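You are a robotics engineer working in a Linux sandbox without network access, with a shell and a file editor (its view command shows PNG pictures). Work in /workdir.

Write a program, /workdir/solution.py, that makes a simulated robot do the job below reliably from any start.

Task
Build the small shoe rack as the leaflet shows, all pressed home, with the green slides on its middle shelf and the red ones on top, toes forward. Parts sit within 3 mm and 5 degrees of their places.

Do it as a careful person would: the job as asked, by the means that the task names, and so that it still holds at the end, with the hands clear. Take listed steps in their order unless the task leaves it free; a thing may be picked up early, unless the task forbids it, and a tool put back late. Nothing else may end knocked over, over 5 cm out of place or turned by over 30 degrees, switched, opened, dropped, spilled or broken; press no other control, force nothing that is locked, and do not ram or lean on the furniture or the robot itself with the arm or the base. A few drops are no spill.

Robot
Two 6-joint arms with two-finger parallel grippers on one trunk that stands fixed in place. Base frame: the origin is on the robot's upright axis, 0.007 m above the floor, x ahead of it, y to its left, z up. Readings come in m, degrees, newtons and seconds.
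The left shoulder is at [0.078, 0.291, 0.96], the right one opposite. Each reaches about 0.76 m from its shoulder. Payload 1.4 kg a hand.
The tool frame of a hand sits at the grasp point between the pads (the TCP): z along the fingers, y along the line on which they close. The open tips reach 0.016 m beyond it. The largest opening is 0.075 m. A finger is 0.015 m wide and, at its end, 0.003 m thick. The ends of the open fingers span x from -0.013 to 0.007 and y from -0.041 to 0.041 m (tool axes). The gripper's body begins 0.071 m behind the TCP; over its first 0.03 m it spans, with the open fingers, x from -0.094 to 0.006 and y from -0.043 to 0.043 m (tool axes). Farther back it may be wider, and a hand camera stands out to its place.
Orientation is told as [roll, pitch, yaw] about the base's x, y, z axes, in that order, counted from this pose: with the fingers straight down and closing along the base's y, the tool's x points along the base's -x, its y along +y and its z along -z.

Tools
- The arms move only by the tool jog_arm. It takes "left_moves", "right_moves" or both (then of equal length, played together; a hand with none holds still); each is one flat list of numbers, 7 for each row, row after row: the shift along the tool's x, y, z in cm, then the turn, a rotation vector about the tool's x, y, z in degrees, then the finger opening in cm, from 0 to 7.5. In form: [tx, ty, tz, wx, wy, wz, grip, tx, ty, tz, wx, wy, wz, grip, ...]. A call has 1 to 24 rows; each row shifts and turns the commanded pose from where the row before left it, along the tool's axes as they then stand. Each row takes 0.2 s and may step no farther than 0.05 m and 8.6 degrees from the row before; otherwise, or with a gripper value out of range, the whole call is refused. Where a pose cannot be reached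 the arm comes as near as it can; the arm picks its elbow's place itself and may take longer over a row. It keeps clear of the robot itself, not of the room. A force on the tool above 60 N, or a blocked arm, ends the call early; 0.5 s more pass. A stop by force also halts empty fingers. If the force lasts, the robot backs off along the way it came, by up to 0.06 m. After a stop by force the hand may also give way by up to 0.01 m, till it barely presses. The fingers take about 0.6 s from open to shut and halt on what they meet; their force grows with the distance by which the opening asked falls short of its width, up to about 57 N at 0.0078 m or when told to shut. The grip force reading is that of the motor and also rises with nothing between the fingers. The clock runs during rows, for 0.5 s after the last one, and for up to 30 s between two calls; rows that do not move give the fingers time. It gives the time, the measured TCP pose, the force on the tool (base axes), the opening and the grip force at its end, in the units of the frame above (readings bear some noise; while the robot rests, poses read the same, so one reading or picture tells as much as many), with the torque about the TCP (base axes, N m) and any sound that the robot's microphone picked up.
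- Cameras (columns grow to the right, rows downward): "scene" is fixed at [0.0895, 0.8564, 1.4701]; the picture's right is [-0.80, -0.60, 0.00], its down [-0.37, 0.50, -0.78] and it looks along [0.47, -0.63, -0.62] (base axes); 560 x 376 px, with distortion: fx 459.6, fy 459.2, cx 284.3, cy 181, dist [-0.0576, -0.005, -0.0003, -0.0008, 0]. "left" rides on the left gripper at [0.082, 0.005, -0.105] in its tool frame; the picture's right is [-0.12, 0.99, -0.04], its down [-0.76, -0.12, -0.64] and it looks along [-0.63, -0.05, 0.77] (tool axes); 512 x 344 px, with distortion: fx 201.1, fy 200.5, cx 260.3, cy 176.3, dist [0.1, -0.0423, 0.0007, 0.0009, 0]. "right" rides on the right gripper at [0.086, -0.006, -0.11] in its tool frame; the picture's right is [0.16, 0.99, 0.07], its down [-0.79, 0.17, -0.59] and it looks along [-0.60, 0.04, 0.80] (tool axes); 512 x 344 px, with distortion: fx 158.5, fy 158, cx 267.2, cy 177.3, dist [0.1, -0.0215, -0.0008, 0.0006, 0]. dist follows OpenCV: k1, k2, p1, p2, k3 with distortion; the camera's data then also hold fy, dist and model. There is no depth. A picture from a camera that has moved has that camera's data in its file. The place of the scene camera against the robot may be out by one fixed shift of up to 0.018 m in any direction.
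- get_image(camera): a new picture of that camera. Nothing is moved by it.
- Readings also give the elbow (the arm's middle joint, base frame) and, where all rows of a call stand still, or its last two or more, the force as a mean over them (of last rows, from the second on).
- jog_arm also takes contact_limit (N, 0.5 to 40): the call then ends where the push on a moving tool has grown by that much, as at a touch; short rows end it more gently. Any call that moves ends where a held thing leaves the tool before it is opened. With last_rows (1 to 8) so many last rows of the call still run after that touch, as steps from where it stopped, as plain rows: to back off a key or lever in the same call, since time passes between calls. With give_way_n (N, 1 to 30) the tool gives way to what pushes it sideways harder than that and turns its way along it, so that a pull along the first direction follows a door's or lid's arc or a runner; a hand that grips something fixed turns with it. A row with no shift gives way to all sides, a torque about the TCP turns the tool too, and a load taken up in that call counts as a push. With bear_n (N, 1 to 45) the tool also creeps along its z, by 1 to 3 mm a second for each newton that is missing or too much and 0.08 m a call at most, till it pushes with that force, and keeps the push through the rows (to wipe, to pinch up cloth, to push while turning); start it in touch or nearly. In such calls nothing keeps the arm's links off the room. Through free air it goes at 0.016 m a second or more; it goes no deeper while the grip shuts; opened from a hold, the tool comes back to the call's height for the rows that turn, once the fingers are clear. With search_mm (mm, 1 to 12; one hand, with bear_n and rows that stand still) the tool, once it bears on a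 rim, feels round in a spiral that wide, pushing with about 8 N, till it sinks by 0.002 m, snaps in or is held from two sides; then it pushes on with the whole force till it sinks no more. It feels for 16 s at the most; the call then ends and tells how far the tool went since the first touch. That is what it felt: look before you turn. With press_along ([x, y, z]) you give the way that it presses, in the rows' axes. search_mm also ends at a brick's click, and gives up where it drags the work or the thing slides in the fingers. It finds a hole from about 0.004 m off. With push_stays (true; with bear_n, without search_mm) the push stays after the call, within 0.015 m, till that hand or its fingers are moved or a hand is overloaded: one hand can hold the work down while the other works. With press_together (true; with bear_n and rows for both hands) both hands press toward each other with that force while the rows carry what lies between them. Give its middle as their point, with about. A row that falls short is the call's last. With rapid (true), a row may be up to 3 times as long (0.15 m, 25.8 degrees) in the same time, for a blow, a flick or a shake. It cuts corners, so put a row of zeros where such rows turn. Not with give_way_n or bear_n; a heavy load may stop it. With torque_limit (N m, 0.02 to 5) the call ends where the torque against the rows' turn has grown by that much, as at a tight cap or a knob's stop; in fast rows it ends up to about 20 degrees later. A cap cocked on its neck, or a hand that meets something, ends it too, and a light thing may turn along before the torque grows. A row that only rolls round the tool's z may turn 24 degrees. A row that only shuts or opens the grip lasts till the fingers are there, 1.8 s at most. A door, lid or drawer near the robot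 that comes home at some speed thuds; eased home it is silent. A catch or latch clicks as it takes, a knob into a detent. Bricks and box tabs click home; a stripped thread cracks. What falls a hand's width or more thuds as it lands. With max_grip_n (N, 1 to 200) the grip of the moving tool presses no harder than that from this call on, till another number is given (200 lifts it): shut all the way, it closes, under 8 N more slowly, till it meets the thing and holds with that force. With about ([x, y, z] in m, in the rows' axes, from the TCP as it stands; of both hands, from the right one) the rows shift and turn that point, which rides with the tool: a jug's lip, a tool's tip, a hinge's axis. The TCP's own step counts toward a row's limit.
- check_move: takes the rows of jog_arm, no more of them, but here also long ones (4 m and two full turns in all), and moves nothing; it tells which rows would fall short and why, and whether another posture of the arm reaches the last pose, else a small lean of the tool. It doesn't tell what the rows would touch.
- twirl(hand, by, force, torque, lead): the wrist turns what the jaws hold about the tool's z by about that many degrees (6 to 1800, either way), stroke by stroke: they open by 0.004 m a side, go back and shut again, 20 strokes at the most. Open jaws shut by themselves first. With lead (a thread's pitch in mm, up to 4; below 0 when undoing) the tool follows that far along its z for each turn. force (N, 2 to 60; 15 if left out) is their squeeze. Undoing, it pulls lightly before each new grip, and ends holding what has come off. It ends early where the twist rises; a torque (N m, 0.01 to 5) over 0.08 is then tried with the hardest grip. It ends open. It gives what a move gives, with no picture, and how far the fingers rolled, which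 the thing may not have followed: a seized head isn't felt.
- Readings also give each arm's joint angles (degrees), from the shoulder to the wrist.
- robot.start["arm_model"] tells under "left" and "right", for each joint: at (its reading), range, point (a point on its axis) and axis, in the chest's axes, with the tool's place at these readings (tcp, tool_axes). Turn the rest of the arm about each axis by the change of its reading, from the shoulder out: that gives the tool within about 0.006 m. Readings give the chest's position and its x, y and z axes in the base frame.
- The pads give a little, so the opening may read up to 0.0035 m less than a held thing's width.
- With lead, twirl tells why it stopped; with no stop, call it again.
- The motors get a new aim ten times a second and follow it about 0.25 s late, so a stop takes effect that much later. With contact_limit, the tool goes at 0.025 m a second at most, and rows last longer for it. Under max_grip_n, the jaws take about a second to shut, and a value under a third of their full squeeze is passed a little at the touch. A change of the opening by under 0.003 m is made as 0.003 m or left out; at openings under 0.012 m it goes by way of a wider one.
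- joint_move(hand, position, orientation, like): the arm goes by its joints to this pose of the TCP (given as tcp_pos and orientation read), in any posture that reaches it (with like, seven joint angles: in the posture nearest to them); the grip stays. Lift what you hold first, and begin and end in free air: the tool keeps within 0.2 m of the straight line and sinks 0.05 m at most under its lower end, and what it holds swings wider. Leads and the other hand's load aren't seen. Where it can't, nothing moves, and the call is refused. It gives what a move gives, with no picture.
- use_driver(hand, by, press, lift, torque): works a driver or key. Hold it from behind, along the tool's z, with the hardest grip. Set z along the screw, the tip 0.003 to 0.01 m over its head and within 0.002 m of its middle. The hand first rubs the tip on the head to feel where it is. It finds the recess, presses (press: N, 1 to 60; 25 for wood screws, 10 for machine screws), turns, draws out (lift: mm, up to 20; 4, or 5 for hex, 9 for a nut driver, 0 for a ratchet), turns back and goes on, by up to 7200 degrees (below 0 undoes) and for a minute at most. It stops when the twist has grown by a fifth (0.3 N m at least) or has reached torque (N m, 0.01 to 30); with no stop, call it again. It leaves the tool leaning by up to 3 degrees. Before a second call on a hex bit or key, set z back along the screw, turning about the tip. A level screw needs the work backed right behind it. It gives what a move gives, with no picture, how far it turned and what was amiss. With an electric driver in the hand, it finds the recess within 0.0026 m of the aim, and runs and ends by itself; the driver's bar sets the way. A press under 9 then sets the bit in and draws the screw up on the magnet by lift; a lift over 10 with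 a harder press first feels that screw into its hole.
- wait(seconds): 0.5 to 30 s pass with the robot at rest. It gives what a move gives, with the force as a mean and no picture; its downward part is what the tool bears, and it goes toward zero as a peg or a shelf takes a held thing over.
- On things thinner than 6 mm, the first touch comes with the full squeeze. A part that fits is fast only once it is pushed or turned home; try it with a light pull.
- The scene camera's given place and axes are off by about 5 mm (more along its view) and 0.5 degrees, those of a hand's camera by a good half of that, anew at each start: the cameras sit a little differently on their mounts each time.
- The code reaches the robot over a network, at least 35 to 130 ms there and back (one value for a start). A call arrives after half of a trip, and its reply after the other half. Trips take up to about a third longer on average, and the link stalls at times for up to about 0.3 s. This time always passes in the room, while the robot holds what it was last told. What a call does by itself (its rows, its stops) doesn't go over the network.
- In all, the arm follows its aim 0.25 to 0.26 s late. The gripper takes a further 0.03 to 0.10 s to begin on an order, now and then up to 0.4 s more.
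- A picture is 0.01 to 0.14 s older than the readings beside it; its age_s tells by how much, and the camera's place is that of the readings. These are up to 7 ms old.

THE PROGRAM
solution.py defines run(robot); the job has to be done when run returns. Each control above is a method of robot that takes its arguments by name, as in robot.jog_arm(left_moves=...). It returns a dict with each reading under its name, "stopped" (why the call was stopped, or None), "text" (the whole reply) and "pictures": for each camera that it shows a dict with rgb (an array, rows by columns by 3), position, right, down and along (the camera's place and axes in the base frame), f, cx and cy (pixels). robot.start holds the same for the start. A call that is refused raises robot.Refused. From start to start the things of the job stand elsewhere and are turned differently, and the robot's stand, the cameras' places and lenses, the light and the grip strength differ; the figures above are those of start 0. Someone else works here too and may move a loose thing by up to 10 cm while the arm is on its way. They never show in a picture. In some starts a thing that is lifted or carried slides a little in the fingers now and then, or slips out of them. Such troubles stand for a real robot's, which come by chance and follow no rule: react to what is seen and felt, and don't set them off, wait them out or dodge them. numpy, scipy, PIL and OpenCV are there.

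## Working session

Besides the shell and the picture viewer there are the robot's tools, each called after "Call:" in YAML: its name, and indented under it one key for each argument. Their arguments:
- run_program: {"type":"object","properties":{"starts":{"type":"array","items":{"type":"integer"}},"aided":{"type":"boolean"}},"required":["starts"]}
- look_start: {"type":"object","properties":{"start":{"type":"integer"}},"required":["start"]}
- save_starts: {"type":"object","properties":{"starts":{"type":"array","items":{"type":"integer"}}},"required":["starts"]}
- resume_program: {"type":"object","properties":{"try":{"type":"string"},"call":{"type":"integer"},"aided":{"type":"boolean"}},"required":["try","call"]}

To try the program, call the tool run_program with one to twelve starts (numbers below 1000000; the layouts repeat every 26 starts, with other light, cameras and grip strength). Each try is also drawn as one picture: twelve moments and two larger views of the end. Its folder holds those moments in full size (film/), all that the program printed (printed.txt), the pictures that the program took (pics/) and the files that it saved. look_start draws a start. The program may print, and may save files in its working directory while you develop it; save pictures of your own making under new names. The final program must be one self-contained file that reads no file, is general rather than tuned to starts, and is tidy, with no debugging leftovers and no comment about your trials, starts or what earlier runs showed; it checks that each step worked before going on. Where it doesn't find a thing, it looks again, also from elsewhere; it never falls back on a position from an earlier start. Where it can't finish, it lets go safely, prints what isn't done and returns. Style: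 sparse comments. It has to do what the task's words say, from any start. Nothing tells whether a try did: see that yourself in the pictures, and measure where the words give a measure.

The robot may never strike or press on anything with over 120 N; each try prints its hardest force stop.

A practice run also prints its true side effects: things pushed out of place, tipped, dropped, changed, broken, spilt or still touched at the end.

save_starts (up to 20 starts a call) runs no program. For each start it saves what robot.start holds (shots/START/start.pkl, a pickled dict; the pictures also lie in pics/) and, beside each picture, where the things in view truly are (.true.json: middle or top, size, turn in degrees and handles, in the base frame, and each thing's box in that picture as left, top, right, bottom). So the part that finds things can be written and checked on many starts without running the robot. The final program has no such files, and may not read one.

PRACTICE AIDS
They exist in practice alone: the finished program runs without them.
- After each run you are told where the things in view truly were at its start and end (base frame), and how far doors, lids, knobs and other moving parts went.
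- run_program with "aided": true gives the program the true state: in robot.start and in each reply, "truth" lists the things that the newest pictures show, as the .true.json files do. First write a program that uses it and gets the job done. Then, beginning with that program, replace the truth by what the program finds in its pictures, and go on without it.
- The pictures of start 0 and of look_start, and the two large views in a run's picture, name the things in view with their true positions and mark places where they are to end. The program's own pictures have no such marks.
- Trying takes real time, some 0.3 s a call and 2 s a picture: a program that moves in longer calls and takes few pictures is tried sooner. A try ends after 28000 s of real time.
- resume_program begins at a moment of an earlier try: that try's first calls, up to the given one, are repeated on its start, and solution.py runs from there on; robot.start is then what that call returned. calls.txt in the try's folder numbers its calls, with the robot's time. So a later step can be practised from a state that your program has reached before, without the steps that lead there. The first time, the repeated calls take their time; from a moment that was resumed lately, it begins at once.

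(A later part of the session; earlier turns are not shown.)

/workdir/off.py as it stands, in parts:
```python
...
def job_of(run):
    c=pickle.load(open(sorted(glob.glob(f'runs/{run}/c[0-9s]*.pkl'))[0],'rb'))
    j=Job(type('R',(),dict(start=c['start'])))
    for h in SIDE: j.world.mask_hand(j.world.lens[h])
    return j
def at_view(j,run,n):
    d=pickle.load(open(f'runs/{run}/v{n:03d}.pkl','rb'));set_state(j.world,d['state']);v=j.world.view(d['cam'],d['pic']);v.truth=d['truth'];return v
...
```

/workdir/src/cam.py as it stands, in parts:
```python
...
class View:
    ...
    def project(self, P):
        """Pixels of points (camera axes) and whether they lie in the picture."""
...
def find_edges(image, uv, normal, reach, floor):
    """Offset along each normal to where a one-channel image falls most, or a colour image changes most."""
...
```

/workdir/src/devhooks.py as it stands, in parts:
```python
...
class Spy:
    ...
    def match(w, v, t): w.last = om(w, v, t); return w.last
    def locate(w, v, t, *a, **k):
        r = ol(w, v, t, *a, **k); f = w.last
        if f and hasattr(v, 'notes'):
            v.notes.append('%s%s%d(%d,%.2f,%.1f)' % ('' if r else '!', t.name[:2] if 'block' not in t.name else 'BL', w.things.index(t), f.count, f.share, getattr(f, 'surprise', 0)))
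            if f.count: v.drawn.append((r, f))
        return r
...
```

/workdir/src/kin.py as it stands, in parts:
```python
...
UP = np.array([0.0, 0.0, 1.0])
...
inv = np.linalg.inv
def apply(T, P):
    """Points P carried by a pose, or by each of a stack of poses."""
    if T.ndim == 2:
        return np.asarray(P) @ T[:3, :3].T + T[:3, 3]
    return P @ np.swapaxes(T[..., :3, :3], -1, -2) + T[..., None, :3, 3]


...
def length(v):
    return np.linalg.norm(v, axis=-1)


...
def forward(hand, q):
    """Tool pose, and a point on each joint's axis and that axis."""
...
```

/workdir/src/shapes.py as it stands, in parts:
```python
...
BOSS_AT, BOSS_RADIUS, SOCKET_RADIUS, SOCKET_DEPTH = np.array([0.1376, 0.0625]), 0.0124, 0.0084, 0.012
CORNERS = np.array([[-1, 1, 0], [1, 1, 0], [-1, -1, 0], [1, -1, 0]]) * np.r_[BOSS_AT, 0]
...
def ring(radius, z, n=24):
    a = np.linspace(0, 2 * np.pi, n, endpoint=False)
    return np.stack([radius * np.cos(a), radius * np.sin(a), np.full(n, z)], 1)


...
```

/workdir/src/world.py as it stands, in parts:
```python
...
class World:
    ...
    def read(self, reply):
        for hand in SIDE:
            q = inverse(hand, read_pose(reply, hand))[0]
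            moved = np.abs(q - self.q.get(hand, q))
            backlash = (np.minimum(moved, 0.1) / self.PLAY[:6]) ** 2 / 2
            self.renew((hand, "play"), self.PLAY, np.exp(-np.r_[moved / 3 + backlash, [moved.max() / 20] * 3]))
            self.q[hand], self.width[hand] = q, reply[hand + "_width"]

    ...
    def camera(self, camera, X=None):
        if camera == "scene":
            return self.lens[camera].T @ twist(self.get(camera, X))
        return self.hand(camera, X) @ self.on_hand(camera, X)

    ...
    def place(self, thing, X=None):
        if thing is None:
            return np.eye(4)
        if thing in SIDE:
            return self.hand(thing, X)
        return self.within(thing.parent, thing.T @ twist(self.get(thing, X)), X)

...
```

```bash
cd /workdir && grep -v '  view' runs/027_start0/log.txt | sed -n '1,60p' | cut -c1-200
```

```text
[   24 #15] pin [-6. -3.  6.] 0.4 | blu [-6.  0.  5.] -0.2 | cre [-5.  3.  5.] -0.4 | tub [-6. -1. -5.] -1.2 | gre [-4. -3.  6.] -0.1 | gre [-6. -4.  4.] -0.1 | red [-3.  6.  4.] 0.2 | red [-7.  6.  3
[   24 #15] CHECKPOINT 0
[   24 #15] STEP 0 a tube on the blue shelf
[   29 #16] > take right tube15 tilt 42
[   38 #25] grip miss [ 1.3 -0.4 -1.1] [-0.12  0.32  0.33]
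[   40 #26] width 0.0143 0.015216614828947369
[   45 #29] slip [ 0.1 -0.1  0.6] [ 0.3   0.14 -0.26]
[   48 #31] slip [0.2 0.1 0.9] [ 0.35  0.14 -0.32]
[   48 #31] CHECKPOINT s0
[   48 #31] > watch left  
[   57 #39] seen [ 0.8 -2.6  4.4] [ 0.3 -0.6  0.1]
[   60 #42] seen [-0.3 -1.9  3.3] [-1.  -0.2  1.5]
[   63 #45] seen [ 0.7 -1.   2.6] [0.2 0.3 1. ]
[   67 #48] seen [-1.6 -0.4  0.4] [1.5 0.8 1.6]
[   70 #51] seen [-1.6 -0.1  0.7] [2.3 1.3 0.7]
[   73 #54] seen [1.9 2.1 7. ] [-0.4 -0.3  0.8]
[   76 #57] seen [-0.9  0.6  2. ] [-2.   0.3  0.3]
[   76 #57] sink
[   78 #60] seen [-0.3  0.5 -3.6] [0.  0.1 2.8]
[   85 #63] ROBOT None ['heard: snap']
[   87 #65] > release right
[   91 #67] CHECKPOINT 1
[   91 #67] STEP 1 a tube on the blue shelf
[   95 #68] > take left tube14 tilt 30
[  102 #77] grip miss [ 1.9  0.9 -0.1] [ 0.06 -0.21  0.14]
[  106 #79] width 0.0143 0.015378880217068359
[  110 #82] slip [-1.6  0.2 -0.7] [ 0.16 -0.23 -0.1 ]
[  113 #84] slip [-1.7  0.3 -0.8] [ 0.22 -0.19 -0.13]
[  113 #84] CHECKPOINT s1
[  113 #84] > watch right  
[  122 #92] seen [-1.2  0.4  2.2] [0.9 0.  1.4]
[  125 #95] seen [ 0.  -1.1  5.5] [-0.5  1.3  0.8]
[  129 #98] seen [0.9 0.3 4.3] [-1.   0.5  1.5]
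[  129 #98] sink
[  131 #101] seen [-0.7  0.3 -2.3] [0.5 0.1 8.9]
[  143 #108] ROBOT stopped in row 3 (left hand): the arm was blocked; the commanded pose is now the measured one ['stops so far: 1', 'stopped in row 3 (left hand): the arm was blocked; the commanded p
[  144 #109] ROBOT None ['stops so far: 1']
[  144 #110] > release left
[  146 #110] ROBOT None ['stops so far: 1']
[  148 #111] ROBOT None ['stops so far: 1']
[  152 #112] ROBOT None ['stops so far: 1']
[  156 #113] ROBOT None ['stops so far: 1']
[  156 #114] push left 30.50319368188218 [0.003 0.    0.016]
[  160 #114] ROBOT None ['stops so far: 1']
[  162 #117] ROBOT None ['stops so far: 1']
[  165 #118] ROBOT None ['stops so far: 1']
[  170 #120] ROBOT None ['stops so far: 1']
[  174 #122] ROBOT None ['stops so far: 1']
[  174 #124] push miss [ 0.6 -0.4 -0.7] [0.25 0.14 0.23]
[  176 #124] ROBOT None ['stops so far: 1']
[  178 #125] ROBOT None ['stops so far: 1']
[  179 #126] ROBOT None ['stops so far: 1']
[  181 #127] ROBOT None ['stops so far: 1']
[  181 #128] TROUBLE the tube didn't snap in
[  181 #128] > recover
[  181 #128] > release left
[  182 #128] ROBOT None ['stops so far: 1']
[  184 #129] ROBOT None ['stops so far: 1']
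[  185 #130] ROBOT None ['stops so far: 1']
[  188 #131] ROBOT None ['stops so far: 1']
```

```bash
cd /workdir && grep -v '  view' runs/027_start16/log.txt | sed -n '/STEP 4/,$p' | head -90 | cut -c1-170; cat /tmp/mockall.out
```

```text
[  246 #186] STEP 4 the cream shelf
[  249 #187] > take left cream shelf0 tilt 12
[  258 #196] grip miss [ 3.3 -0.7  1.5] [0.07 0.99 0.08]
[  261 #198] width 0.0118 0.012600152446110126
[  270 #202] slip [-0.4 -0.3 -0.7] [ 0.02 -0.1  -0.12]
[  272 #205] slip [-0.5 -0.3 -0.8] [-0.02 -0.12 -0.11]
[  275 #208] slip [-0.6 -0.3 -0.8] [-0.08 -0.13 -0.06]
[  275 #208] CHECKPOINT s4
[  275 #208] > watch right  
[  283 #216] seen [-0.6  1.4  5.1] [0.1 1.2 4.1] [-0.6  1.   6.4] [0.1 0.9 5.4] [ 0.9 -0.7 -0.5]
[  286 #219] seen [-1.6  1.3  0.8] [-0.7  1.2  0.4] [-1.6  0.9  1.2] [-0.7  0.8  0.8] [ 3.1 -1.7 -0.5]
[  290 #222] seen [-0.7  0.8  2.9] [-0.1  0.7  2.6] [-0.8  0.5  2.8] [-0.2  0.4  2.5] [ 2.7 -2.7 -1.3]
[  293 #225] seen [-0.6 -0.1  2.4] [-0.6 -0.1  2.6] [-0.6 -0.1  2.3] [-0.6 -0.1  2.5] [ 3.1 -2.3 -1.4]
[  293 #225] sink
[  295 #228] seen [-0.2 -0.4 -3.5] [-0.4 -0.3 -3.2] [-0.1 -0.2 -3.8] [-0.4 -0.2 -3.6] [ 2.9 -1.8  0.2]
[  297 #229] > release left
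[  307 #233] push left 27.55350942609536 [0.003 0.    0.016]
[  320 #241] push miss [0.3 0.1 2. ] [ 0.12  0.23 -0.03]
[  321 #242] push right 21.685185623963235 [0.003 0.    0.016]
[  329 #248] push miss [-0.3 -0.5  0.7] [ 0.07  0.03 -0.16]
[  333 #250] ROBOT None ['heard: snap']
[  338 #254] CHECKPOINT 5
[  338 #254] STEP 5 a green slide
[  343 #255] > take right green slide5 tilt 33
[  351 #264] grip miss [ 2.  -0.1 -1.1] [0.03 0.29 0.31]
[  356 #266] width 0.0448 0.051719235734648344
[  360 #269] slip [-3.1 -1.7  4.5] [ 5.43 -4.33 -2.61]
[  363 #271] slip [-6.2  1.3  7.5] [ 0.17 -7.94  5.15]
[  365 #273] slip [-0.3  0.1  0.4] [-0.8  -0.49  0.36]
[  365 #273] CHECKPOINT s5
[  365 #273] > watch left  
[  376 #281] seen [-0.7 -2.   6.6] [-0.7 -1.9  6.8] [-0.2 -1.1  1.2]
[  379 #284] seen [0.1 0.7 2.1] [0.1 0.7 2.5] [0.4 0.2 1.1]
[  379 #284] sink
[  381 #287] seen [0.9 0.8 0.4] [0.9 0.9 0.7] [-0.2 -0.2  0.4]
[  381 #287] > release right cream shelf0
[  386 #292] slide off [13.5 -3.5 -1.2] [-0.05 -0.43  5.07]
[  386 #292] TROUBLE the green slide lies off its place
[  386 #292] > recover
[  400 #300] > take right green slide5 tilt 33
[  408 #309] grip miss [-3.8 -1.6  0.3] [0.06 0.21 0.38]
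[  413 #311] width 0.0448 0.051768443954569136
[  416 #314] slip [-0.1 -0.   0.1] [ 0.   -0.01  0.  ]
[  416 #314] CHECKPOINT s5
[  416 #314] > watch left  
[  427 #322] seen [ -0.5 -10.4   5.7] [ 1.  -3.6  5.2] [ 0.5 -0.7 -0.1]
[  432 #325] seen [-0.7  2.7  1.7] [-0.6  3.   1.8] [ 0.4  0.1 -0.8]
[  435 #328] seen [0.1 2.4 3.8] [0.  2.  4.3] [ 1.1 -0.5  1.5]
[  438 #331] seen [ 1.  -3.3  4.2] [ 1.1 -3.1  3.9] [ 0.4 -0.1 -0.4]
[  441 #334] seen [ 1.  -1.5  3.9] [ 1.  -1.6  3.6] [0.7 0.4 1. ]
[  445 #337] seen [-0.   0.4  2. ] [-0.1  0.1  1.9] [-1.3 -1.6 -0.4]
[  445 #337] sink
[  446 #340] seen [-0.2  0.3 -0.4] [-0.3 -0.  -0.5] [0.7 0.  0.9]
[  446 #340] > release right cream shelf0
[  450 #345] slide off [15.2 -2.6 -1.4] [ 0.34 -0.4   7.44]
[  450 #345] TROUBLE the green slide lies off its place
[  450 #345] > recover
[  465 #353] > take right green slide5 tilt 33
[  473 #362] grip miss [ 0.6 -0.6  1.6] [0.11 0.12 0.24]
[  476 #363] width 0.046 0.05178342611077111
[  479 #366] slip [-0.1 -0.   0. ] [0. 0. 0.]
[  479 #366] CHECKPOINT s5
[  479 #366] > watch left  
[  488 #374] seen [ 10.9  -5.6 -11.9] [11.8 -2.4 -7.2] [-0.7  0.3 -0.1]
[  492 #377] seen [ 0.  -0.5  2.2] [0.2 0.3 2.4] [0.  0.6 0.3]
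[  492 #377] sink
[  494 #380] seen [-0.1 -0.4  0.4] [0.  0.5 0.6] [ 0.  -0.2  0.1]
[  494 #380] > release right cream shelf0
[  498 #385] slide off [ 4.3 -1.3 -3.4] [ 0.12  3.16 -0.95]
[  498 #385] TROUBLE the green slide lies off its place
[  498 #385] > recover
[  511 #393] > take right green slide5 tilt 33
[  519 #402] grip miss [-0.2  0.2  0.7] [0.25 0.04 0.24]
[  522 #403] width 0.0456 0.05178415821591952
[  525 #406] slip [-7.6  1.1  9.4] [  3.34 -11.38  -2.74]
[  527 #408] slip [-0.  0.  0.] [-0. -0. -0.]
[  527 #408] CHECKPOINT s5
[  527 #408] > watch left  
[  539 #417] seen [-10.2   9.9 -18.6] [-7.6  2.1 -0.5] [2.5 1.1 0.7]
[  546 #421] seen [-1.9  0.9  2. ] [-2.   0.3  2.6] [2.  1.6 1. ]
[  549 #424] seen [0.6 0.2 4.6] [0.6 0.  4.4] [0.7 0.9 1.2]
[  549 #424] sink
[  551 #427] seen [0.3 0.  1.5] [ 0.3 -0.2  1.2] [0.6 0.6 0.4]
[  551 #427] sink
[  553 #430] seen [ 0.9  0.3 -0.1] [ 0.9  0.2 -0.5] [ 0.4 -0.2  0.2]
[  553 #430] > release right cream shelf0
[  557 #435] slide off [10.3  0.8 -1.8] [-0.8   0.48 -3.18]
[  557 #435] TROUBLE the green slide lies off its place
[  557 #435] > recover
[  572 #443] > take right green slide5 tilt 33
0 r41 l29 r17 l11 r14 l90 | l36 | l14 l25 | r77 l41 r29 l23 l14 r89 | r14 l56 | r32 l44 | 497s sim 67s cpu
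1 l53 (27N) r29 l23 r17 l17 r90 | r24 r53 | l14 l37 | l71 (25N) r41 l41 r29 r14 l89 | l44 l56 | r14 l48 | 512s sim 82s cpu
2 l47 r41 l17 r11 l14 r90 | r36 | r0 l48 | l77 r71 l35 r29 r14 l89 <no clear way for the arm> | l14 r56 | l24 r14 l60 | 530s sim 71s cpu
3 l47 l29 l23 l11 l38 | l24 l33 | r24 r15 l24 | l71 l41 l41 l29 r14 l89 | r14 l52 | l14 l41 | 520s sim 53s cpu
4 l47 r47 l17 r17 r14 l90 | l14 l57 | r14 l40 | l77 r71 (26N) l35 r41 l17 r89 | r14 <no place to put the red slide down> <no place to put the red slide down> 438s sim 25s cpu
5 l41 r23 l17 r11 l14 r90 | r24 | l32 r40 | l71 r41 l35 r23 r14 l89 | l14 r48 | r0 l56 | 502s sim 55s cpu
6 l23 r23 l11 r11 l14 | l14 l25 | r24 l24 | r17 l23 r29 l29 r14 <the hands can't meet> <the hands can't meet> 339s sim 21s cpu
7 r41 l29 r11 l11 l41 | r14 r33 | l32 r33 | r53 (25N) l47 r29 l41 r14 l89 | l14 r48 | <no hand can take the red slide> <no hand can take the red slide> 444s sim 51s cpu
8 l35 r11 l11 r11 r41 | l32 | r14 l24 | l54 r29 l29 r29 l14 <the hands can't meet> <the hands can't meet> 324s sim 19s cpu
9 l29 r23 l11 r11 r41 | r24 | r-20 l24 | l47 r29 l23 r29 l14 <the hands can't meet> <the hands can't meet> 322s sim 27s cpu
10 r35 l29 r17 l11 l41 | l32 | r14 l24 | r47 l29 r29 l29 r14 l89 <no clear way for the arm> <no clear way for the arm> 342s sim 43s cpu
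11 l17 r17 l11 r11 l23 | l36 | l14 l25 | l35 r35 l23 r23 r14 <the hands can't meet> <the hands can't meet> 332s sim 28s cpu
12 r29 l29 r11 l11 l14 r90 | r14 r25 | <no hand can take the green slide> <no hand can take the green slide> 210s sim 8s cpu
13 l41 r35 l11 r11 l36 | l14 l45 | l36 l33 | l77 r41 l35 r29 r14 l89 | r14 l61 | r24 l53 | 500s sim 61s cpu
14 r41 r29 r17 r11 r0 | l14 r24 | r36 r25 | l83 (26N) r53 r41 r35 l14 r89 | r44 | l14 r52 | 492s sim 58s cpu
15 l29 l41 l11 l17 r14 l89 | l24 | r14 l24 | l41 r71 l23 l35 l14 r89 | r24 l45 | l24 l37 | 496s sim 44s cpu
16 l29 r17 l11 r11 l-12 | r24 | l32 | l47 r35 l29 r23 r41 | r48 | l48 | 393s sim 23s cpu
17 l17 l23 l11 l11 l-3 | l14 | r14 l15 | l29 l41 l17 l23 l35 <the hands can't meet> <the hands can't meet> 326s sim 20s cpu
18 l29 r29 l11 r11 l-6 | l14 l33 | r14 l24 | l41 r47 l23 r29 r14 l89 <no clear way for the arm> <no clear way for the arm> 360s sim 32s cpu
19 r41 r17 l17 r11 r-17 | r15 | r14 r25 | l77 (27N) r29 l35 r17 r14 l89 | l14 r44 | l32 r52 | 501s sim 54s cpu
20 r41 r53 (27N) r11 r23 r14 l90 | r32 | l0 r36 | r71 r71 (25N) r29 r41 l14 r89 | l24 r44 | <no hand can take the red slide> <no hand can take the red slide> 465s sim 23s cpu
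21 l29 l17 r11 l11 l23 | l25 | r24 l0 | l47 l23 r29 l23 r14 l89 <no clear way for the arm> <no clear way for the arm> 342s sim 31s cpu
22 l29 l18 l11 l12 l32 | l24 | r0 l14 | l41 l23 l29 l41 r14 l89 <no clear way for the arm> | r14 l48 | l24 l33 | 484s sim 44s cpu
23 l35 r35 l11 r11 l14 r90 | r40 | r24 r14 l24 | l65 r65 l29 r35 r14 l90 | l14 l56 | l48 | 488s sim 43s cpu
24 l35 r41 l11 r11 l-3 | r14 l24 | l14 l25 | r29 l23 r41 l35 r14 l89 <no clear way for the arm> <no clear way for the arm> 362s sim 31s cpu
25 l29 r29 l11 l11 r38 | l24 | l32 l25 | l47 r47 l29 l29 l14 r89 | r14 l48 | r14 l44 | 489s sim 86s cpu
==> /tmp/e0 <==

==> /tmp/e1 <==
```

View /workdir/runs/027_start0/film.png

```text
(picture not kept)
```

```bash
cd /workdir && grep -v 'stops so far: 1.\]' runs/027_start0/log.txt | sed -n '/CHECKPOINT s1/,/TROUBLE/p' | cut -c1-170; python mv.py runs/027_start0 128 146 2>&1 | head -30; cat sheet.py; cat mv.py
```

```text
[  113 #84] CHECKPOINT s1
[  113 #84] > watch right  
[  117 #88]   view 45 left bl1(407,0.90,0.5) cr2(263,0.97,0.4) tu14(82,0.99,0.3)
[  117 #88]   view 46 right bl1(276,0.94,0.9) pi0(445,1.00,0.9) !tu14(37,0.42,0.2)
[  117 #88]   view 47 scene bl1(520,0.96,0.1) cr2(252,0.98,0.1) pi0(587,0.99,0.2) tu14(76,0.99,0.4)
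[  122 #92]   view 48 left bl1(403,0.86,0.8) cr2(249,1.00,0.5) tu14(79,0.95,0.2)
[  122 #92]   view 49 right bl1(275,0.95,0.1) pi0(445,1.00,0.5) !tu14(50,0.57,1.1)
[  122 #92] seen [-1.2  0.4  2.2] [0.9 0.  1.4]
[  125 #95]   view 50 left bl1(407,0.89,0.6) cr2(249,1.00,0.4) tu14(79,0.95,0.3)
[  125 #95]   view 51 right bl1(275,0.95,0.3) pi0(447,1.00,0.2) !tu14(35,0.40,0.3)
[  125 #95] seen [ 0.  -1.1  5.5] [-0.5  1.3  0.8]
[  129 #98]   view 52 left bl1(407,0.89,0.3) cr2(247,1.00,0.2) tu14(81,0.98,0.2)
[  129 #98]   view 53 right bl1(274,0.94,0.1) pi0(448,1.00,0.2) !tu14(50,0.57,0.9)
[  129 #98] seen [0.9 0.3 4.3] [-1.   0.5  1.5]
[  129 #98] sink
[  131 #101]   view 54 left bl1(419,0.90,0.8) cr2(239,0.99,0.3) tu14(65,0.93,0.1)
[  131 #101]   view 55 right bl1(270,0.93,0.4) pi0(445,1.00,0.2) !tu14(32,0.43,1.0)
[  131 #101] seen [-0.7  0.3 -2.3] [0.5 0.1 8.9]
[  143 #108] ROBOT stopped in row 3 (left hand): the arm was blocked; the commanded pose is now the measured one ['stops so far: 1', 'stopped in row 3 (left hand): the ar
[  144 #110] > release left
[  156 #114] push left 30.50319368188218 [0.003 0.    0.016]
[  160 #117]   view 56 left bl1(288,0.94,0.3) !tu14(26,0.30,0.9)
[  160 #117]   view 57 scene bl1(536,1.00,0.1) cr2(434,0.99,0.3) pi0(588,0.99,0.1) !tu14(32,0.32,0.5)
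[  165 #120]   view 58 left bl1(314,0.97,0.8) !tu14(22,0.29,1.0)
[  170 #122]   view 59 left bl1(274,0.98,1.1) !tu14(18,0.22,1.6)
[  174 #124]   view 60 left bl1(279,0.98,1.1) !tu14(33,0.39,1.0)
[  174 #124] push miss [ 0.6 -0.4 -0.7] [0.25 0.14 0.23]
[  181 #128] TROUBLE the tube didn't snap in
Traceback (most recent call last):
  File "/workdir/mv.py", line 2, in <module>
    M=pickle.load(open(f'runs/{sys.argv[1]}/moves.pkl','rb'))
                  ~~~~^^^^^^^^^^^^^^^^^^^^^^^^^^^^^^^^^^^^^^
FileNotFoundError: [Errno 2] No such file or directory: 'runs/runs/027_start0/moves.pkl'
import sys,cv2,numpy as np,glob
ims=[];cols=2;W=800
for a in sys.argv[1:]:
    if a.startswith('c='): cols=int(a[2:]);W=1600//cols
    elif 'start' in a: d='runs/'+a
    else: ims.append(cv2.imread('%s/o%03d.jpg'%(d,int(a))))
ims=[cv2.resize(i,(W,W*344//512),interpolation=cv2.INTER_AREA) for i in ims];ims+=[ims[0]*0]*(-len(ims)%cols)
cv2.imwrite('v/a.png',np.vstack([np.hstack(ims[i:i+cols]) for i in range(0,len(ims),cols)]))
exec(open('off.py').read())
M=pickle.load(open(f'runs/{sys.argv[1]}/moves.pkl','rb'))
for m in M:
    if (sys.argv[2]==m[1]) if len(sys.argv)==3 else float(sys.argv[2])<=m[-1]<=float(sys.argv[3]):
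        A,B=forward(m[0],m[3])[0],forward(m[0],m[5])[0]
        print(m[0][0],m[1],m[-1],len(m[6]),'F',m[7],'at',B[:3,3].round(3),'tilt %.0f'%(180-tilt_of(B)),'moved',mm(B[:3,3]-A[:3,3]),'lead',(m[4]-m[5]).round(1))
```

```bash
cd /workdir && python mv.py 027_start0 128 148; python sheet.py 027_start0 54 55 56 57
```

```text
l approach 128.6 10 F [-1.   0.5  1.5] at [0.606 0.21  0.883] tilt 30 moved [ 1.   0.6 -1.2] lead [ 0.1  0.3  0.1 -0.6 -0.7 -0.2]
l sink 131.0 5 F [0.5 0.1 8.9] at [0.604 0.21  0.875] tilt 30 moved [-1.7 -0.7 -7.3] lead [ 0.2  0.8 -0.3 -0.8 -0.8 -0.2]
l sink 133.3 5 F [-2.7  1.  14.9] at [0.607 0.208 0.873] tilt 31 moved [ 2.6 -1.3 -2.1] lead [ 0.1  1.1  0.4 -1.  -0.5  0.2]
l press 134.7 2 F [-1.2  0.4 14.9] at [0.606 0.209 0.872] tilt 30 moved [-0.6  0.3 -0.9] lead [-0.   1.   0.6  2.6  0.4 -0. ]
l press 136.1 2 F [-1.2  0.2 22.9] at [0.603 0.209 0.868] tilt 30 moved [-3.2  0.2 -4.7] lead [0.  2.1 0.3 5.6 0.7 0.1]
l press 137.5 2 F [ 2.2 -1.1 24. ] at [0.609 0.206 0.862] tilt 31 moved [ 5.9 -2.7 -5.3] lead [-0.   2.1  1.   9.9  1.7  0.3]
l press 138.9 2 F [ 1.2 -1.2 29.9] at [0.608 0.208 0.857] tilt 30 moved [-1.6  1.4 -5.4] lead [-0.1  2.5  1.3 13.3  2.5  0.4]
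l press 140.3 2 F [ 6.6 -1.3 37. ] at [0.606 0.207 0.856] tilt 30 moved [-1.2 -0.5 -1.5] lead [-0.1  3.1  1.6 16.2  3.3  0.5]
l press 141.7 2 F [ 7.  -2.8 37.7] at [0.607 0.206 0.853] tilt 30 moved [ 0.8 -1.2 -2.4] lead [ 0.1  3.3  2.3 19.2  4.   0.3]
l press 143.1 1 F [-1.6  1.3 13.7] at [0.618 0.203 0.866] tilt 33 moved [10.5 -2.9 12.9] lead [0. 0. 0. 0. 0. 0.]
l press 144.3 1 F [ 5.3 -2.4  3.7] at [0.62  0.202 0.87 ] tilt 34 moved [ 2.1 -1.   3.5] lead [ 0.2 -0.5 -1.1  4.9  0.9 -0. ]
l grip 145.7 1 F [-3.9  0.7 -0.9] at [0.6   0.208 0.861] tilt 29 moved [-19.4   6.3  -8.6] lead [ 0.1 -0.9 -0.6 -0.6 -0.1 -0. ]
```

View /workdir/v/a.png

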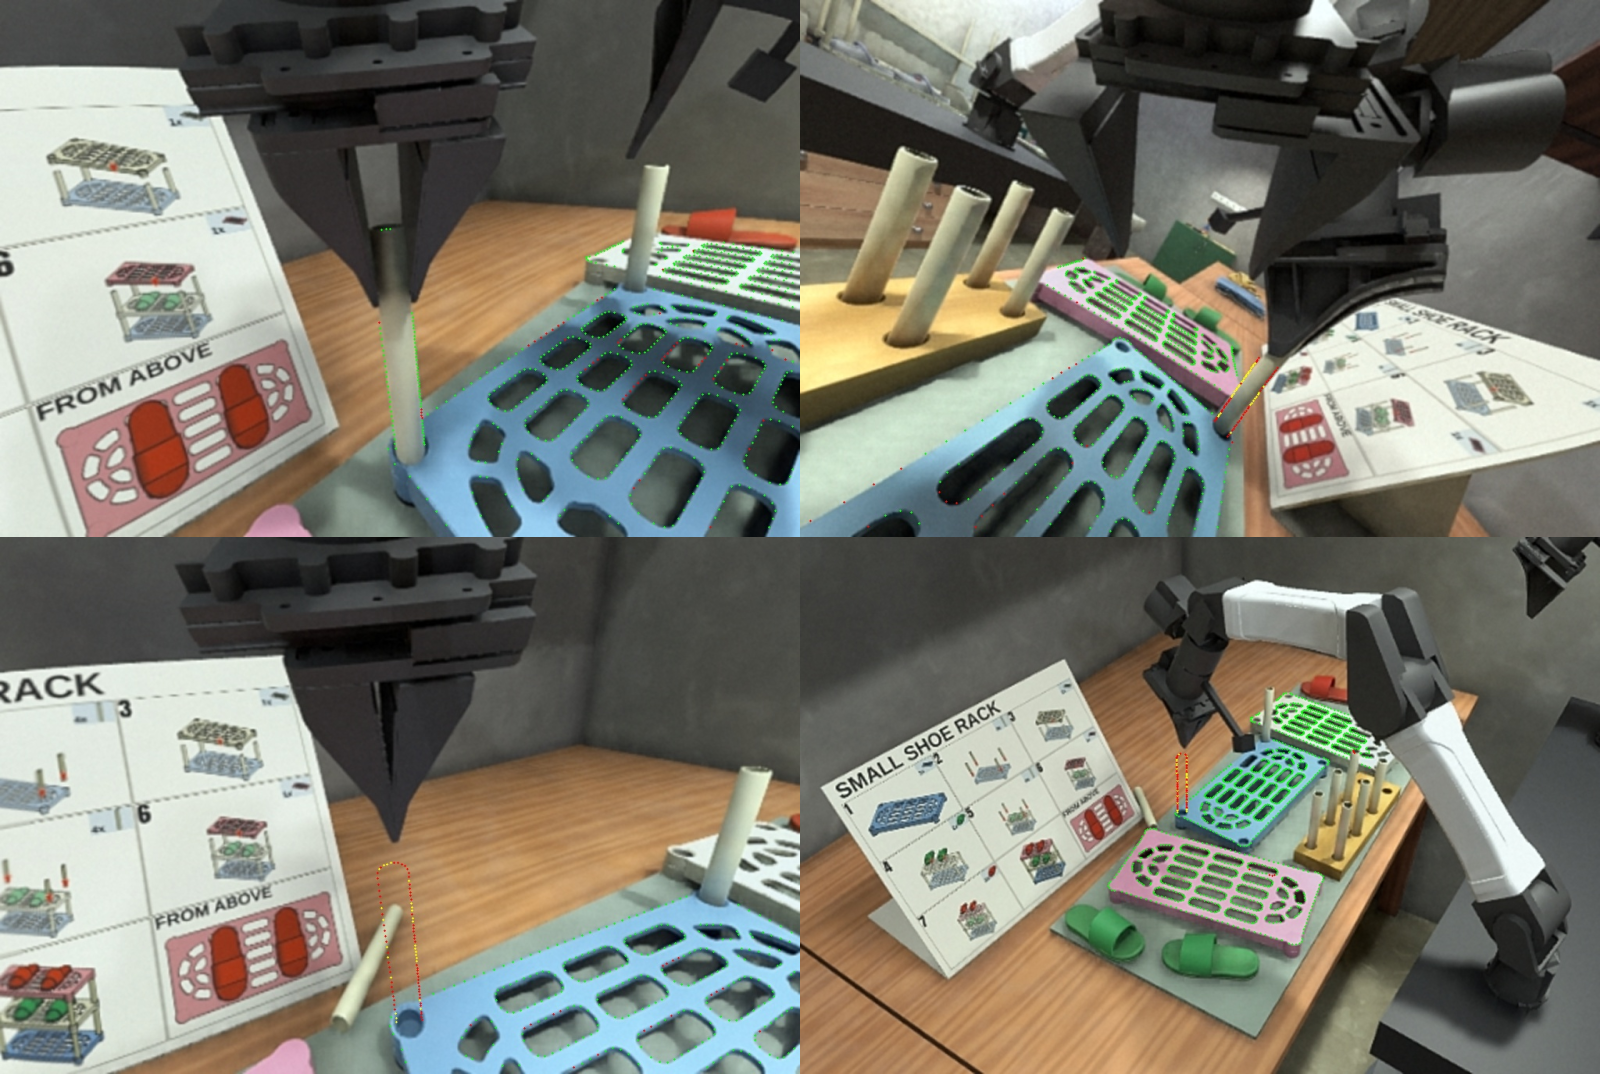

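```bash
cd /workdir && cat off.py; cat src/cam.py; python - <<'E'
import cv2,numpy as np
ims=[cv2.imread('runs/027_start0/o%03d.jpg'%n)[400:620,470:690] for n in (46,49,53,55)]
cv2.imwrite('v/a.png',cv2.resize(np.hstack(ims),None,fx=1.8,fy=1.8,interpolation=cv2.INTER_CUBIC))
E
for r in runs/02[37]*; do echo $r; grep -v '  view' $r/log.txt | grep -A1 ' sink' | grep seen | awk 'length<70' | cut -c12-80 | tr '\n' ';' ; echo; done
```

```text
"""Offline replay helpers."""
import os,sys
os.environ['MODS']='kin shapes cam world arms eyes plan job devhooks';os.environ['OMP_NUM_THREADS']=os.environ['OPENBLAS_NUM_THREADS']='1'
exec(open('/workdir/dev.py').read())
def log(*a): print(*a)
def job_of(run):
    c=pickle.load(open(sorted(glob.glob(f'runs/{run}/c[0-9s]*.pkl'))[0],'rb'))
    j=Job(type('R',(),dict(start=c['start'])))
    for h in SIDE: j.world.mask_hand(j.world.lens[h])
    return j
def at_view(j,run,n):
    d=pickle.load(open(f'runs/{run}/v{n:03d}.pkl','rb'));set_state(j.world,d['state']);v=j.world.view(d['cam'],d['pic']);v.truth=d['truth'];return v
def overlay(w,v,things=None,k=2,fits=()):
    im=cv2.resize(v.rgb,None,fx=k,fy=k,interpolation=cv2.INTER_CUBIC)
    for t in (w.known() if things is None else things):
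        T=scaled(inv(w.camera(v.camera))@w.place(t),1/w.size);uv,ok=v.project(apply(T,t.shape.edges(inv(T)[:3,3])[:,:3]))
        for u in uv[ok]: cv2.circle(im,tuple(int(a) for a in (u+.5)*k),0 if k<3 else 1,(255,0,255),-1)
    for f in fits:
        if f and f.count:
            for u,m in zip(f.uv,f.met): cv2.circle(im,tuple(int(a) for a in (u+.5)*k),1,(0,255,0) if m else (255,0,0),-1)
    cv2.drawContours(im,[c*k for c in cv2.findContours(v.mask,cv2.RETR_LIST,cv2.CHAIN_APPROX_SIMPLE)[0]],-1,(255,255,0))
    return im if v.camera=='scene' else im[::-1,::-1]


# ---------------------------------------------------------------- pictures


class View:
    """One picture, its lens and the camera's pose as the robot reports it."""

    def __init__(self, camera, picture):
        self.camera = camera
        self.rgb = np.ascontiguousarray(picture["rgb"], np.uint8)
        self.h, self.w = self.rgb.shape[:2]
        u, _, vt = np.linalg.svd(np.array([picture["right"], picture["down"], picture["along"]], float).T)
        self.T = pose(u @ vt, picture["position"])
        self.f = np.float32([picture["f"], picture.get("fy", picture["f"])])
        self.c = np.float32([picture["cx"], picture["cy"]])
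        self.dist = [float(k) for k in picture.get("dist", np.zeros(5))]
        self.soft = cv2.GaussianBlur(self.rgb.astype(np.float32), (0, 0), 0.6)
        self.mask = np.zeros((self.h, self.w), np.uint8)
        r = np.linspace(0, 3, 600)
        bent = self.bend(r, 0 * r, r * r)[0]
        self.rim = float(r[np.argmax(np.r_[np.diff(bent) < 0.002, True])] ** 2)

    def bend(self, x, y, r2):
        k1, k2, p1, p2, k3 = self.dist
        k = 1 + r2 * (k1 + r2 * (k2 + r2 * k3))
        return x * k + 2 * p1 * x * y + p2 * (r2 + 2 * x * x), y * k + p1 * (r2 + 2 * y * y) + 2 * p2 * x * y

    def project(self, P):
        """Pixels of points (camera axes) and whether they lie in the picture."""
        z = np.maximum(P[..., 2], 1e-3)
        x, y = np.clip(P[..., 0] / z, -9, 9), np.clip(P[..., 1] / z, -9, 9)
        r2 = x * x + y * y
        u, v = self.bend(x, y, np.minimum(r2, self.rim))
        u, v = u * self.f[0] + self.c[0], v * self.f[1] + self.c[1]
        inside = (u > 3) & (v > 3) & (u < self.w - 4) & (v < self.h - 4)
        return np.stack([u, v], -1), inside & (z > 0.01) & (r2 < 0.9 * self.rim)

    def cover(self, pieces):
        for piece in pieces:
            cv2.fillConvexPoly(self.mask, cv2.convexHull(np.int32(self.project(piece)[0])), 255)
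        self.mask = cv2.dilate(self.mask, np.ones((9, 9), np.uint8))

    def shows(self, P):
        uv, inside = self.project(P)
        return uv, inside & (sample(self.mask, uv) == 0)

    def tinted(self, tint):
        return self.soft if tint is None else self.soft @ np.float32(tint)


def sample(image, uv):
    flat = np.asarray(uv, np.float32).reshape(-1, 2)
    n = len(flat)
    grid = np.zeros((n + -n % 512 or 512, 2), np.float32)
    grid[:n] = flat
    out = cv2.remap(image, grid.reshape(-1, 512, 2), None, cv2.INTER_LINEAR, borderMode=cv2.BORDER_REPLICATE)
    return out.reshape(len(grid), -1)[:n].reshape(uv.shape[:-1] + image.shape[2:])


def edge_frame(view, T, edges):
    """Pixels of edge points, outward normals there, and how a shift of each point moves it along its normal."""
    P = apply(T, edges[:, :3])
    uv = view.project(P)[0]
    flow = (view.project(P[:, None] + 1e-4 * T[:3, :3].T)[0] - uv[:, None]) / 1e-4
    along = unit(np.einsum("ni,nij->nj", edges[:, 3:6], flow))
    normal = np.stack([along[:, 1], -along[:, 0]], 1)
    slope = np.einsum("nij,nj->ni", flow, normal)
    way = np.where((slope * edges[:, 6:9]).sum(1) < 0, -1, 1)[:, None]
    return uv, normal * way, slope * way


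def find_edges(image, uv, normal, reach, floor):
    """Offset along each normal to where a one-channel image falls most, or a colour image changes most."""
    reach = reach[:, None]
    most = np.ceil(reach.max()) + 1.5
    steps = np.arange(-most, most + 0.1, 0.5)
    line, aside = uv[:, None] + steps[:, None] * normal[:, None], (normal[:, ::-1] * [0.8, -0.8])[:, None]
    profile = (sample(image, line + aside) + sample(image, line - aside)) / 2
    fall = profile[:, :-2] - profile[:, 2:]
    if fall.ndim == 3:
        fall = length(fall)
    a, b, c, at = fall[:, :-2], fall[:, 1:-1], fall[:, 2:], steps[2:-2]
    merit = b * ((b >= a) & (b > c) & (np.abs(at) <= reach)) * (1 - 0.6 * (at / reach) ** 2)
    i, k = np.arange(len(uv)), merit.argmax(1)
    a, b, c = a[i, k], b[i, k], c[i, k]
    offset = at[k] + 0.25 * (a - c) / np.minimum(a - 2 * b + c, -1e-6)
    found = (merit[i, k] > 0) & (b > floor)
    return np.where(found, offset, 0), found * np.clip(b / (3 * floor), 0, 1)


def contrast(view, image, poses, pairs):
    """For each pose, how plainly the inner points of the pairs stand out from the outer ones."""
    uv, ok = view.shows(apply(np.float32(poses), pairs))
    inner, outer = np.split(sample(image, uv), 2, 1)
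    if image.ndim == 3:
        merit = np.tanh(length(inner - outer) / 40) - 0.2
    else:
        merit = np.tanh((inner - outer) / (0.15 * np.abs(inner) + 8))
    return (merit * np.logical_and(*np.split(ok, 2, 1))).mean(1)


def likely_shifts(view, image, T, spread, blur, edges, inset, rng):
    """The few shifts of pose T, drawn from its spread, that suit the picture best."""
    edges = edges[rng.permutation(len(edges))[:140]]
    pairs = np.float32(np.vstack([edges[:, :3] + way * inset * edges[:, 6:9] for way in (-1, 1)]))
    root = np.linalg.cholesky(spread).T

    def merit(Z):
        return contrast(view, image, T @ twist(Z @ root), pairs) - 0.004 * (Z * Z).sum(1)

    Z = np.vstack([np.zeros(6), 1.3 * rng.normal(size=(int(np.clip(200 * blur ** 2, 80, 3000)), 6))])
    score = merit(Z)
    keep = int(np.clip(5 * blur, 3, 24))
    for step in np.geomspace(0.5, min(0.25, 0.2 / blur), 3 if blur < 1 else 6):
        Z = Z[np.argsort(-score)[:keep]]
        tries = Z[:, None] + step * rng.normal(size=(len(Z), 30, 6)) * (np.arange(30) > 0)[:, None]
        score = merit(tries.reshape(-1, 6)).reshape(len(Z), -1)
        Z, score = tries[np.arange(len(Z)), score.argmax(1)], score.max(1)
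        keep = max(3, keep * 3 // 4)
    return Z[np.argsort(-score)[:1 if blur < 1 else 3]] @ root


class Fit:
    """A shift of pose T that puts a shape's edges on the picture's, its information, and the share of edges met."""

    EDGE_NOISE, SHARED_NOISE, FAINTEST = 0.5, 0.1, 2.5

    def __init__(self, view, image, T, spread, visible_edges, start):
        self.count, self.share = 0, 0.0
        # Two further unknowns: how far blur moves every edge, and how much of a thin wall counts to the top.
        prior = np.diag([0.0] * 6 + [1 / 0.25 ** 2, 1 / 0.2 ** 2])
        prior[:6, :6] = inv(spread)
        usual = np.r_[np.zeros(7), 0.25]
        x = np.r_[start, usual[6:]]
        for reach in (5, 3.5, 2.5, 1.5, 1.5):
            at = T @ twist(x)
            edges = visible_edges(at)
            if len(edges) < 12:
                return
            uv, normal, slope = edge_frame(view, at, edges)
            span = np.clip((slope * edges[:, 6:9]).sum(1) * 0.008, 1.5, reach)
            offset, weight = find_edges(image, uv, normal, span, self.FAINTEST)
            wall = np.maximum(-slope[:, 2] * edges[:, 9], 0)
            J = np.c_[slope @ rot(x[3:6]).T, np.cross(edges[:, :3], slope), np.ones(len(uv)), wall * np.exp(-(wall / 3) ** 2)]
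            offset -= J[:, 6:] @ x[6:]
            step, noise = np.zeros(8), self.EDGE_NOISE ** 2 + len(uv) * self.SHARED_NOISE ** 2
            for width in (1.0, 0.5, 0.3, 0.25):
                w = weight / (1 + ((offset - J @ step) / max(reach * width, 0.6)) ** 2) ** 2 / noise
                info = J.T @ (J * w[:, None]) + prior
                step = np.linalg.solve(info, J.T @ (w * offset) - prior @ (x - usual))
            x += step
        self.met = (weight > 0) & (np.abs(offset - J @ step) < 0.8)
        self.count, self.share = self.met.sum(), self.met.mean()
        self.shift, self.spread, self.pose = x[:6], inv(info)[:6, :6], T @ twist(x)
        self.surprise = np.sqrt(x[:6] @ prior[:6, :6] @ x[:6])
        self.edges, self.uv, self.normal = edges, uv, normal
runs/023_start0
 seen [ 0.6  0.3 -4.6] [-0.1 -0.7  0.9]; seen [ 0.4 -0.4 -4.3] [0.4 0.4 1.8];] seen [ 0.8 -0.5 -3.9] [-0.3 -0.8  1.4];] seen [ 0.6  0.4 -3.7] [ 0.  -0.5  0.6];
runs/023_start11
 seen [-0.2 -0.1 -3.9] [ 2.9 -1.1  0.3]; seen [ 0.6  0.4 -4.5] [ 2.2  0.6 -0.2];] seen [ 0.  -0.1 -4. ] [-0.2  0.   1.9];] seen [ 0.2 -0.7 -4. ] [0.1 0.7 0.2];
runs/023_start16
 seen [ 0.1  0.1 -5.6] [-0.1 -0.1  0.5];] seen [ 1.6 -1.8 -1.7] [-1.2 -0.8  0.3];] seen [ 1.1 -0.4 -4.1] [-0.3  0.7  1. ];] seen [-0.1 -0.1 -4.1] [ 0.4 -0.2 -0.4];
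runs/027_start0
 seen [-0.3  0.5 -3.6] [0.  0.1 2.8];] seen [-0.7  0.3 -2.3] [0.5 0.1 8.9];
runs/027_start11
 seen [ 0.3 -0.2 -4.1] [ 3.5 -1.6 -0.1];] seen [ 0.7  0.5 -5. ] [3.6 1.6 0.2];] seen [-0.1 -0.3 -5.1] [ 0.3 -0.3  0.3];] seen [ 0.8  0.1 -4.5] [-0.4 -0.4  0.6];] seen [ 0.2  1.1 -1.5] [ 0.2  1.  -1.5] [ 2.4 -2.5  0.6];] seen [ 0.1 -0.  -0.7] [ 0.1  0.2 -0.7] [ 0.8 -0.1  0.8];] seen [ 0.3 -0.3  0.3] [ 0.3 -0.4  0.2] [2.3 1.3 0.1];] seen [-0.1 -1.1 -0.6] [-0.1 -1.1 -0.4] [ 1.   0.7 -0.2];] seen [-0.3 -0.9 -2. ] [-0.3 -0.9 -1.8] [ 2.7  1.  -0.2];] seen [ 0.8  1.1 -0.3] [ 0.8  0.5 -0.6] [1.5 0.4 2.7];] seen [-0.  -0.8 -0.2] [-0.  -1.1 -0.1] [ 2.   2.  -0.8];
runs/027_start16
 seen [ 0.1  0.2 -5.2] [0.5 0.2 0.2]; seen [ 0.7 -0.5 -1.6] [1.6 0.1 1.7];] seen [ 1.  -0.2 -5.1] [2.3 0.  1.4];] seen [ 0.3 -0.  -4.7] [ 1.1 -0.6  0.5];] seen [ 0.7 -0.6 -3.2] [ 0.9 -0.3  1.6];] seen [0.9 0.8 0.4] [0.9 0.9 0.7] [-0.2 -0.2  0.4];] seen [-0.2  0.3 -0.4] [-0.3 -0.  -0.5] [0.7 0.  0.9];] seen [-0.1 -0.4  0.4] [0.  0.5 0.6] [ 0.  -0.2  0.1];] seen [0.3 0.  1.5] [ 0.3 -0.2  1.2] [0.6 0.6 0.4];] seen [ 0.9  0.3 -0.1] [ 0.9  0.2 -0.5] [ 0.4 -0.2  0.2];] seen [-0.8 -0.7 -1.5] [-0.9 -1.2 -1. ] [1.2 0.2 0. ];] seen [-0.6 -0.4 -0.7] [-0.6 -0.3 -0.7] [-0.1 -0.6  0.2];] seen [0.3 0.1 0.4] [0.3 0.2 0.3] [ 0.3 -0.2  1.6];] seen [ 0.5 -0.8  0.1] [ 0.5 -0.7  0.1] [-0.2 -0.1  0.6];] seen [ 0.  -0.7 -0.7] [ 0.  -0.8 -0.6] [ 0.1 -0.5  0.8];] seen [-0.6  1.2 -1.5] [-0.6  1.2 -1.5] [1.3 0.3 0.8];] seen [-0.6  0.6 -0.3] [-0.7  0.4 -0.5] [ 0.7 -0.3  0.9];] seen [1.2 0.1 0.3] [ 1.1 -0.1  0.4] [-0.2  0.2  0.3];
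```

View /workdir/v/a.png

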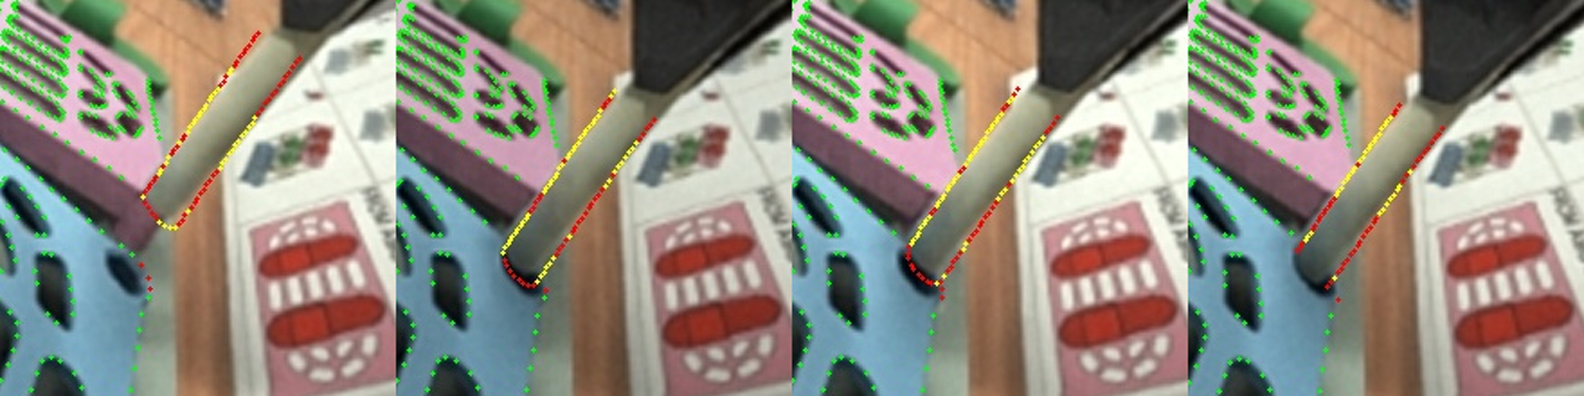

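```bash
cd /workdir && cat > /tmp/a.py <<'E'
exec(open('off.py').read())
for run in ['023_start0','023_start11','027_start0','027_start11','027_start16']:
    M=pickle.load(open(f'runs/{run}/moves.pkl','rb'));out=[];print(run)
    for m in M:
        if m[1] in('sink','press'):
            A,B=forward(m[0],m[3])[0],forward(m[0],m[5])[0]
            if not out: z0=A[:3,3]
            d=(B[:3,3]-z0)*1000
            out.append('%s %.0f/%.0f:%.0fN'%(m[1][0],length(d[:2]),d[2],m[7][2]))
        elif out:
            if any(o[0]=='p' for o in out): print('  ',' '.join(out))
            out=[]
j=job_of('027_start0');w=j.world
for n in (45,46,47,49,52,53,55):
    v=at_view(j,'027_start0',n);w.locate(v,w.shelves[0]);f=w.match(v,w.things[14])
    o,wt=find_edges(v.soft,f.uv,f.normal,np.full(len(f.uv),2.5),2.5)
    side=np.sign(f.normal@np.linalg.svd(f.normal)[2][0])
    print(n,v.camera,'%.2f'%f.share,[np.percentile(o[(side==s)&(wt>0)],[25,50,75]).round(2) for s in(1,-1)],w.size)
E
python /tmp/a.py
```

```text
023_start0
   s 0/-8:1N s 2/-14:6N p 3/-16:9N p 5/-23:20N p 3/-12:-3N
   s 1/-9:2N s 1/-15:7N p 3/-18:12N p 4/-23:22N p 3/-16:2N
   s 0/-10:1N s 1/-17:9N p 2/-18:11N p 3/-20:20N p 6/-26:26N p 1/-16:-3N
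   s 1/-6:1N s 1/-14:4N p 1/-15:11N p 1/-17:20N p 0/-14:-0N
023_start11
   s 0/-11:0N s 0/-19:3N p 2/-22:9N p 2/-19:-2N
   s 0/-7:-0N s 0/-13:2N p 1/-16:8N p 2/-19:18N p 0/-14:-0N
   s 1/-7:2N s 1/-13:10N p 1/-13:14N p 2/-15:22N p 2/-13:2N
   s 0/-9:0N s 0/-15:4N p 1/-16:7N p 1/-18:16N p 0/-15:-1N
   s 1/-4:2N p 1/-7:10N p 3/-11:20N p 2/-5:1N
027_start0
   s 1/-6:3N s 3/-7:12N p 1/-16:9N p 4/-21:18N p 6/-27:24N p 2/-10:-0N
   s 2/-7:9N s 2/-9:15N p 2/-10:15N p 3/-15:23N p 5/-20:24N p 3/-26:30N p 3/-27:37N p 5/-30:38N p 14/-17:14N p 16/-13:4N
   s 1/-6:0N p 22/-32:1N p 9/-21:0N
   s 1/-4:1N p 24/-31:0N p 12/-20:0N
   s 1/-2:2N p 23/-31:-0N p 11/-18:-1N
   s 1/-8:1N p 22/-35:-0N p 11/-24:-0N
   s 1/-4:1N p 23/-32:1N p 11/-21:0N
   s 1/-1:0N p 22/-29:0N p 10/-18:-1N
   s 0/-2:0N p 22/-29:0N p 11/-19:-1N
   s 1/-6:1N p 22/-35:0N p 12/-23:1N
027_start11
   s 1/-9:-0N s 1/-15:-0N p 2/-17:12N p 3/-20:19N p 0/-14:-2N
   s 1/-7:0N s 1/-11:1N p 1/-15:7N p 2/-18:19N p 2/-12:-0N
   s 0/-8:0N s 0/-13:6N p 0/-14:8N p 1/-13:-1N
   s 1/-8:1N s 1/-15:5N p 2/-17:10N p 1/-16:2N
   s 1/-4:3N p 182/-14:3N p 1/-6:5N p 183/-17:13N p 1/-8:13N p 181/-13:1N p 0/-5:4N
027_start16
   s 1/-8:0N s 1/-12:0N p 0/-16:10N p 3/-20:22N p 6/-27:25N p 7/-31:32N p 1/-12:-1N
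   s 1/-4:2N s 1/-7:1N s 1/-13:5N p 1/-15:12N p 2/-17:22N p 4/-23:26N p 6/-26:32N p 2/-14:2N
   s 0/-10:0N s 0/-16:7N p 1/-17:10N p 2/-19:23N p 3/-23:28N p 4/-27:30N p 0/-16:1N
   s 1/-4:2N s 1/-12:5N p 0/-12:15N p 1/-14:22N p 3/-17:27N p 4/-21:30N p 1/-11:-1N
   s 1/-4:0N p 169/-6:11N p 0/-5:5N p 170/-8:12N p 1/-8:14N p 169/-1:0N p 2/-4:-1N
45 left 0.99 [array([-0.02,  0.11,  0.26]), array([0.08, 0.22, 0.4 ])] 0.9604623463830086
46 right 0.40 [array([-0.8 ,  0.37,  1.23]), array([-1.2 , -0.03,  0.93])] 0.9606629357975445
47 scene 1.00 [array([-0.26, -0.1 ,  0.08]), array([-0.42, -0.17, -0.02])] 0.9604749670761081
49 right 0.62 [array([-0.92,  0.13,  0.9 ]), array([-0.08,  0.32,  1.  ])] 0.9604719516281104
52 left 0.98 [array([0.02, 0.13, 0.33]), array([-0.05,  0.15,  0.23])] 0.9603108974163427
53 right 0.56 [array([-1.6 , -0.01,  0.9 ]), array([-0.67,  0.  ,  1.59])] 0.9603069752983132
55 right 0.44 [array([-1.07, -0.32,  0.99]), array([-0.58, -0.16,  1.21])] 0.9602853806500824
```

```bash
cd /workdir && cat > /tmp/a.py <<'E'
exec(open('off.py').read())
j=job_of('027_start0');w=j.world;ims=[]
for n in (46,53,55,52,54):
    v=at_view(j,'027_start0',n);w.locate(v,w.shelves[0]);f=w.match(v,w.things[14])
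    T=inv(w.camera(v.camera))@w.place(w.things[14]);c=v.project(apply(T,UP*.015))[0].astype(int);r=32
    im=cv2.resize(v.rgb[c[1]-r:c[1]+r,c[0]-r:c[0]+r],None,fx=5,fy=5,interpolation=cv2.INTER_NEAREST);im2=im.copy()
    for u in f.uv: cv2.circle(im2,tuple(int(a) for a in (u-c+r+.5)*5),1,(255,0,0),-1)
    S=inv(w.camera(v.camera))@w.place(w.shelves[0])
    for k in CORNERS:
        for u in v.project(apply(S,(ring(SOCKET_RADIUS,0)+k)*w.size))[0]: cv2.circle(im2,tuple(int(a) for a in np.clip((u-c+r+.5)*5,-9,999)),1,(255,255,0),-1)
    ims.append(np.vstack([im[::-1,::-1],im2[::-1,::-1]]))
cv2.imwrite('v/a.png',np.hstack(ims)[...,::-1])
E
python /tmp/a.py
```

```text
(no output)
```

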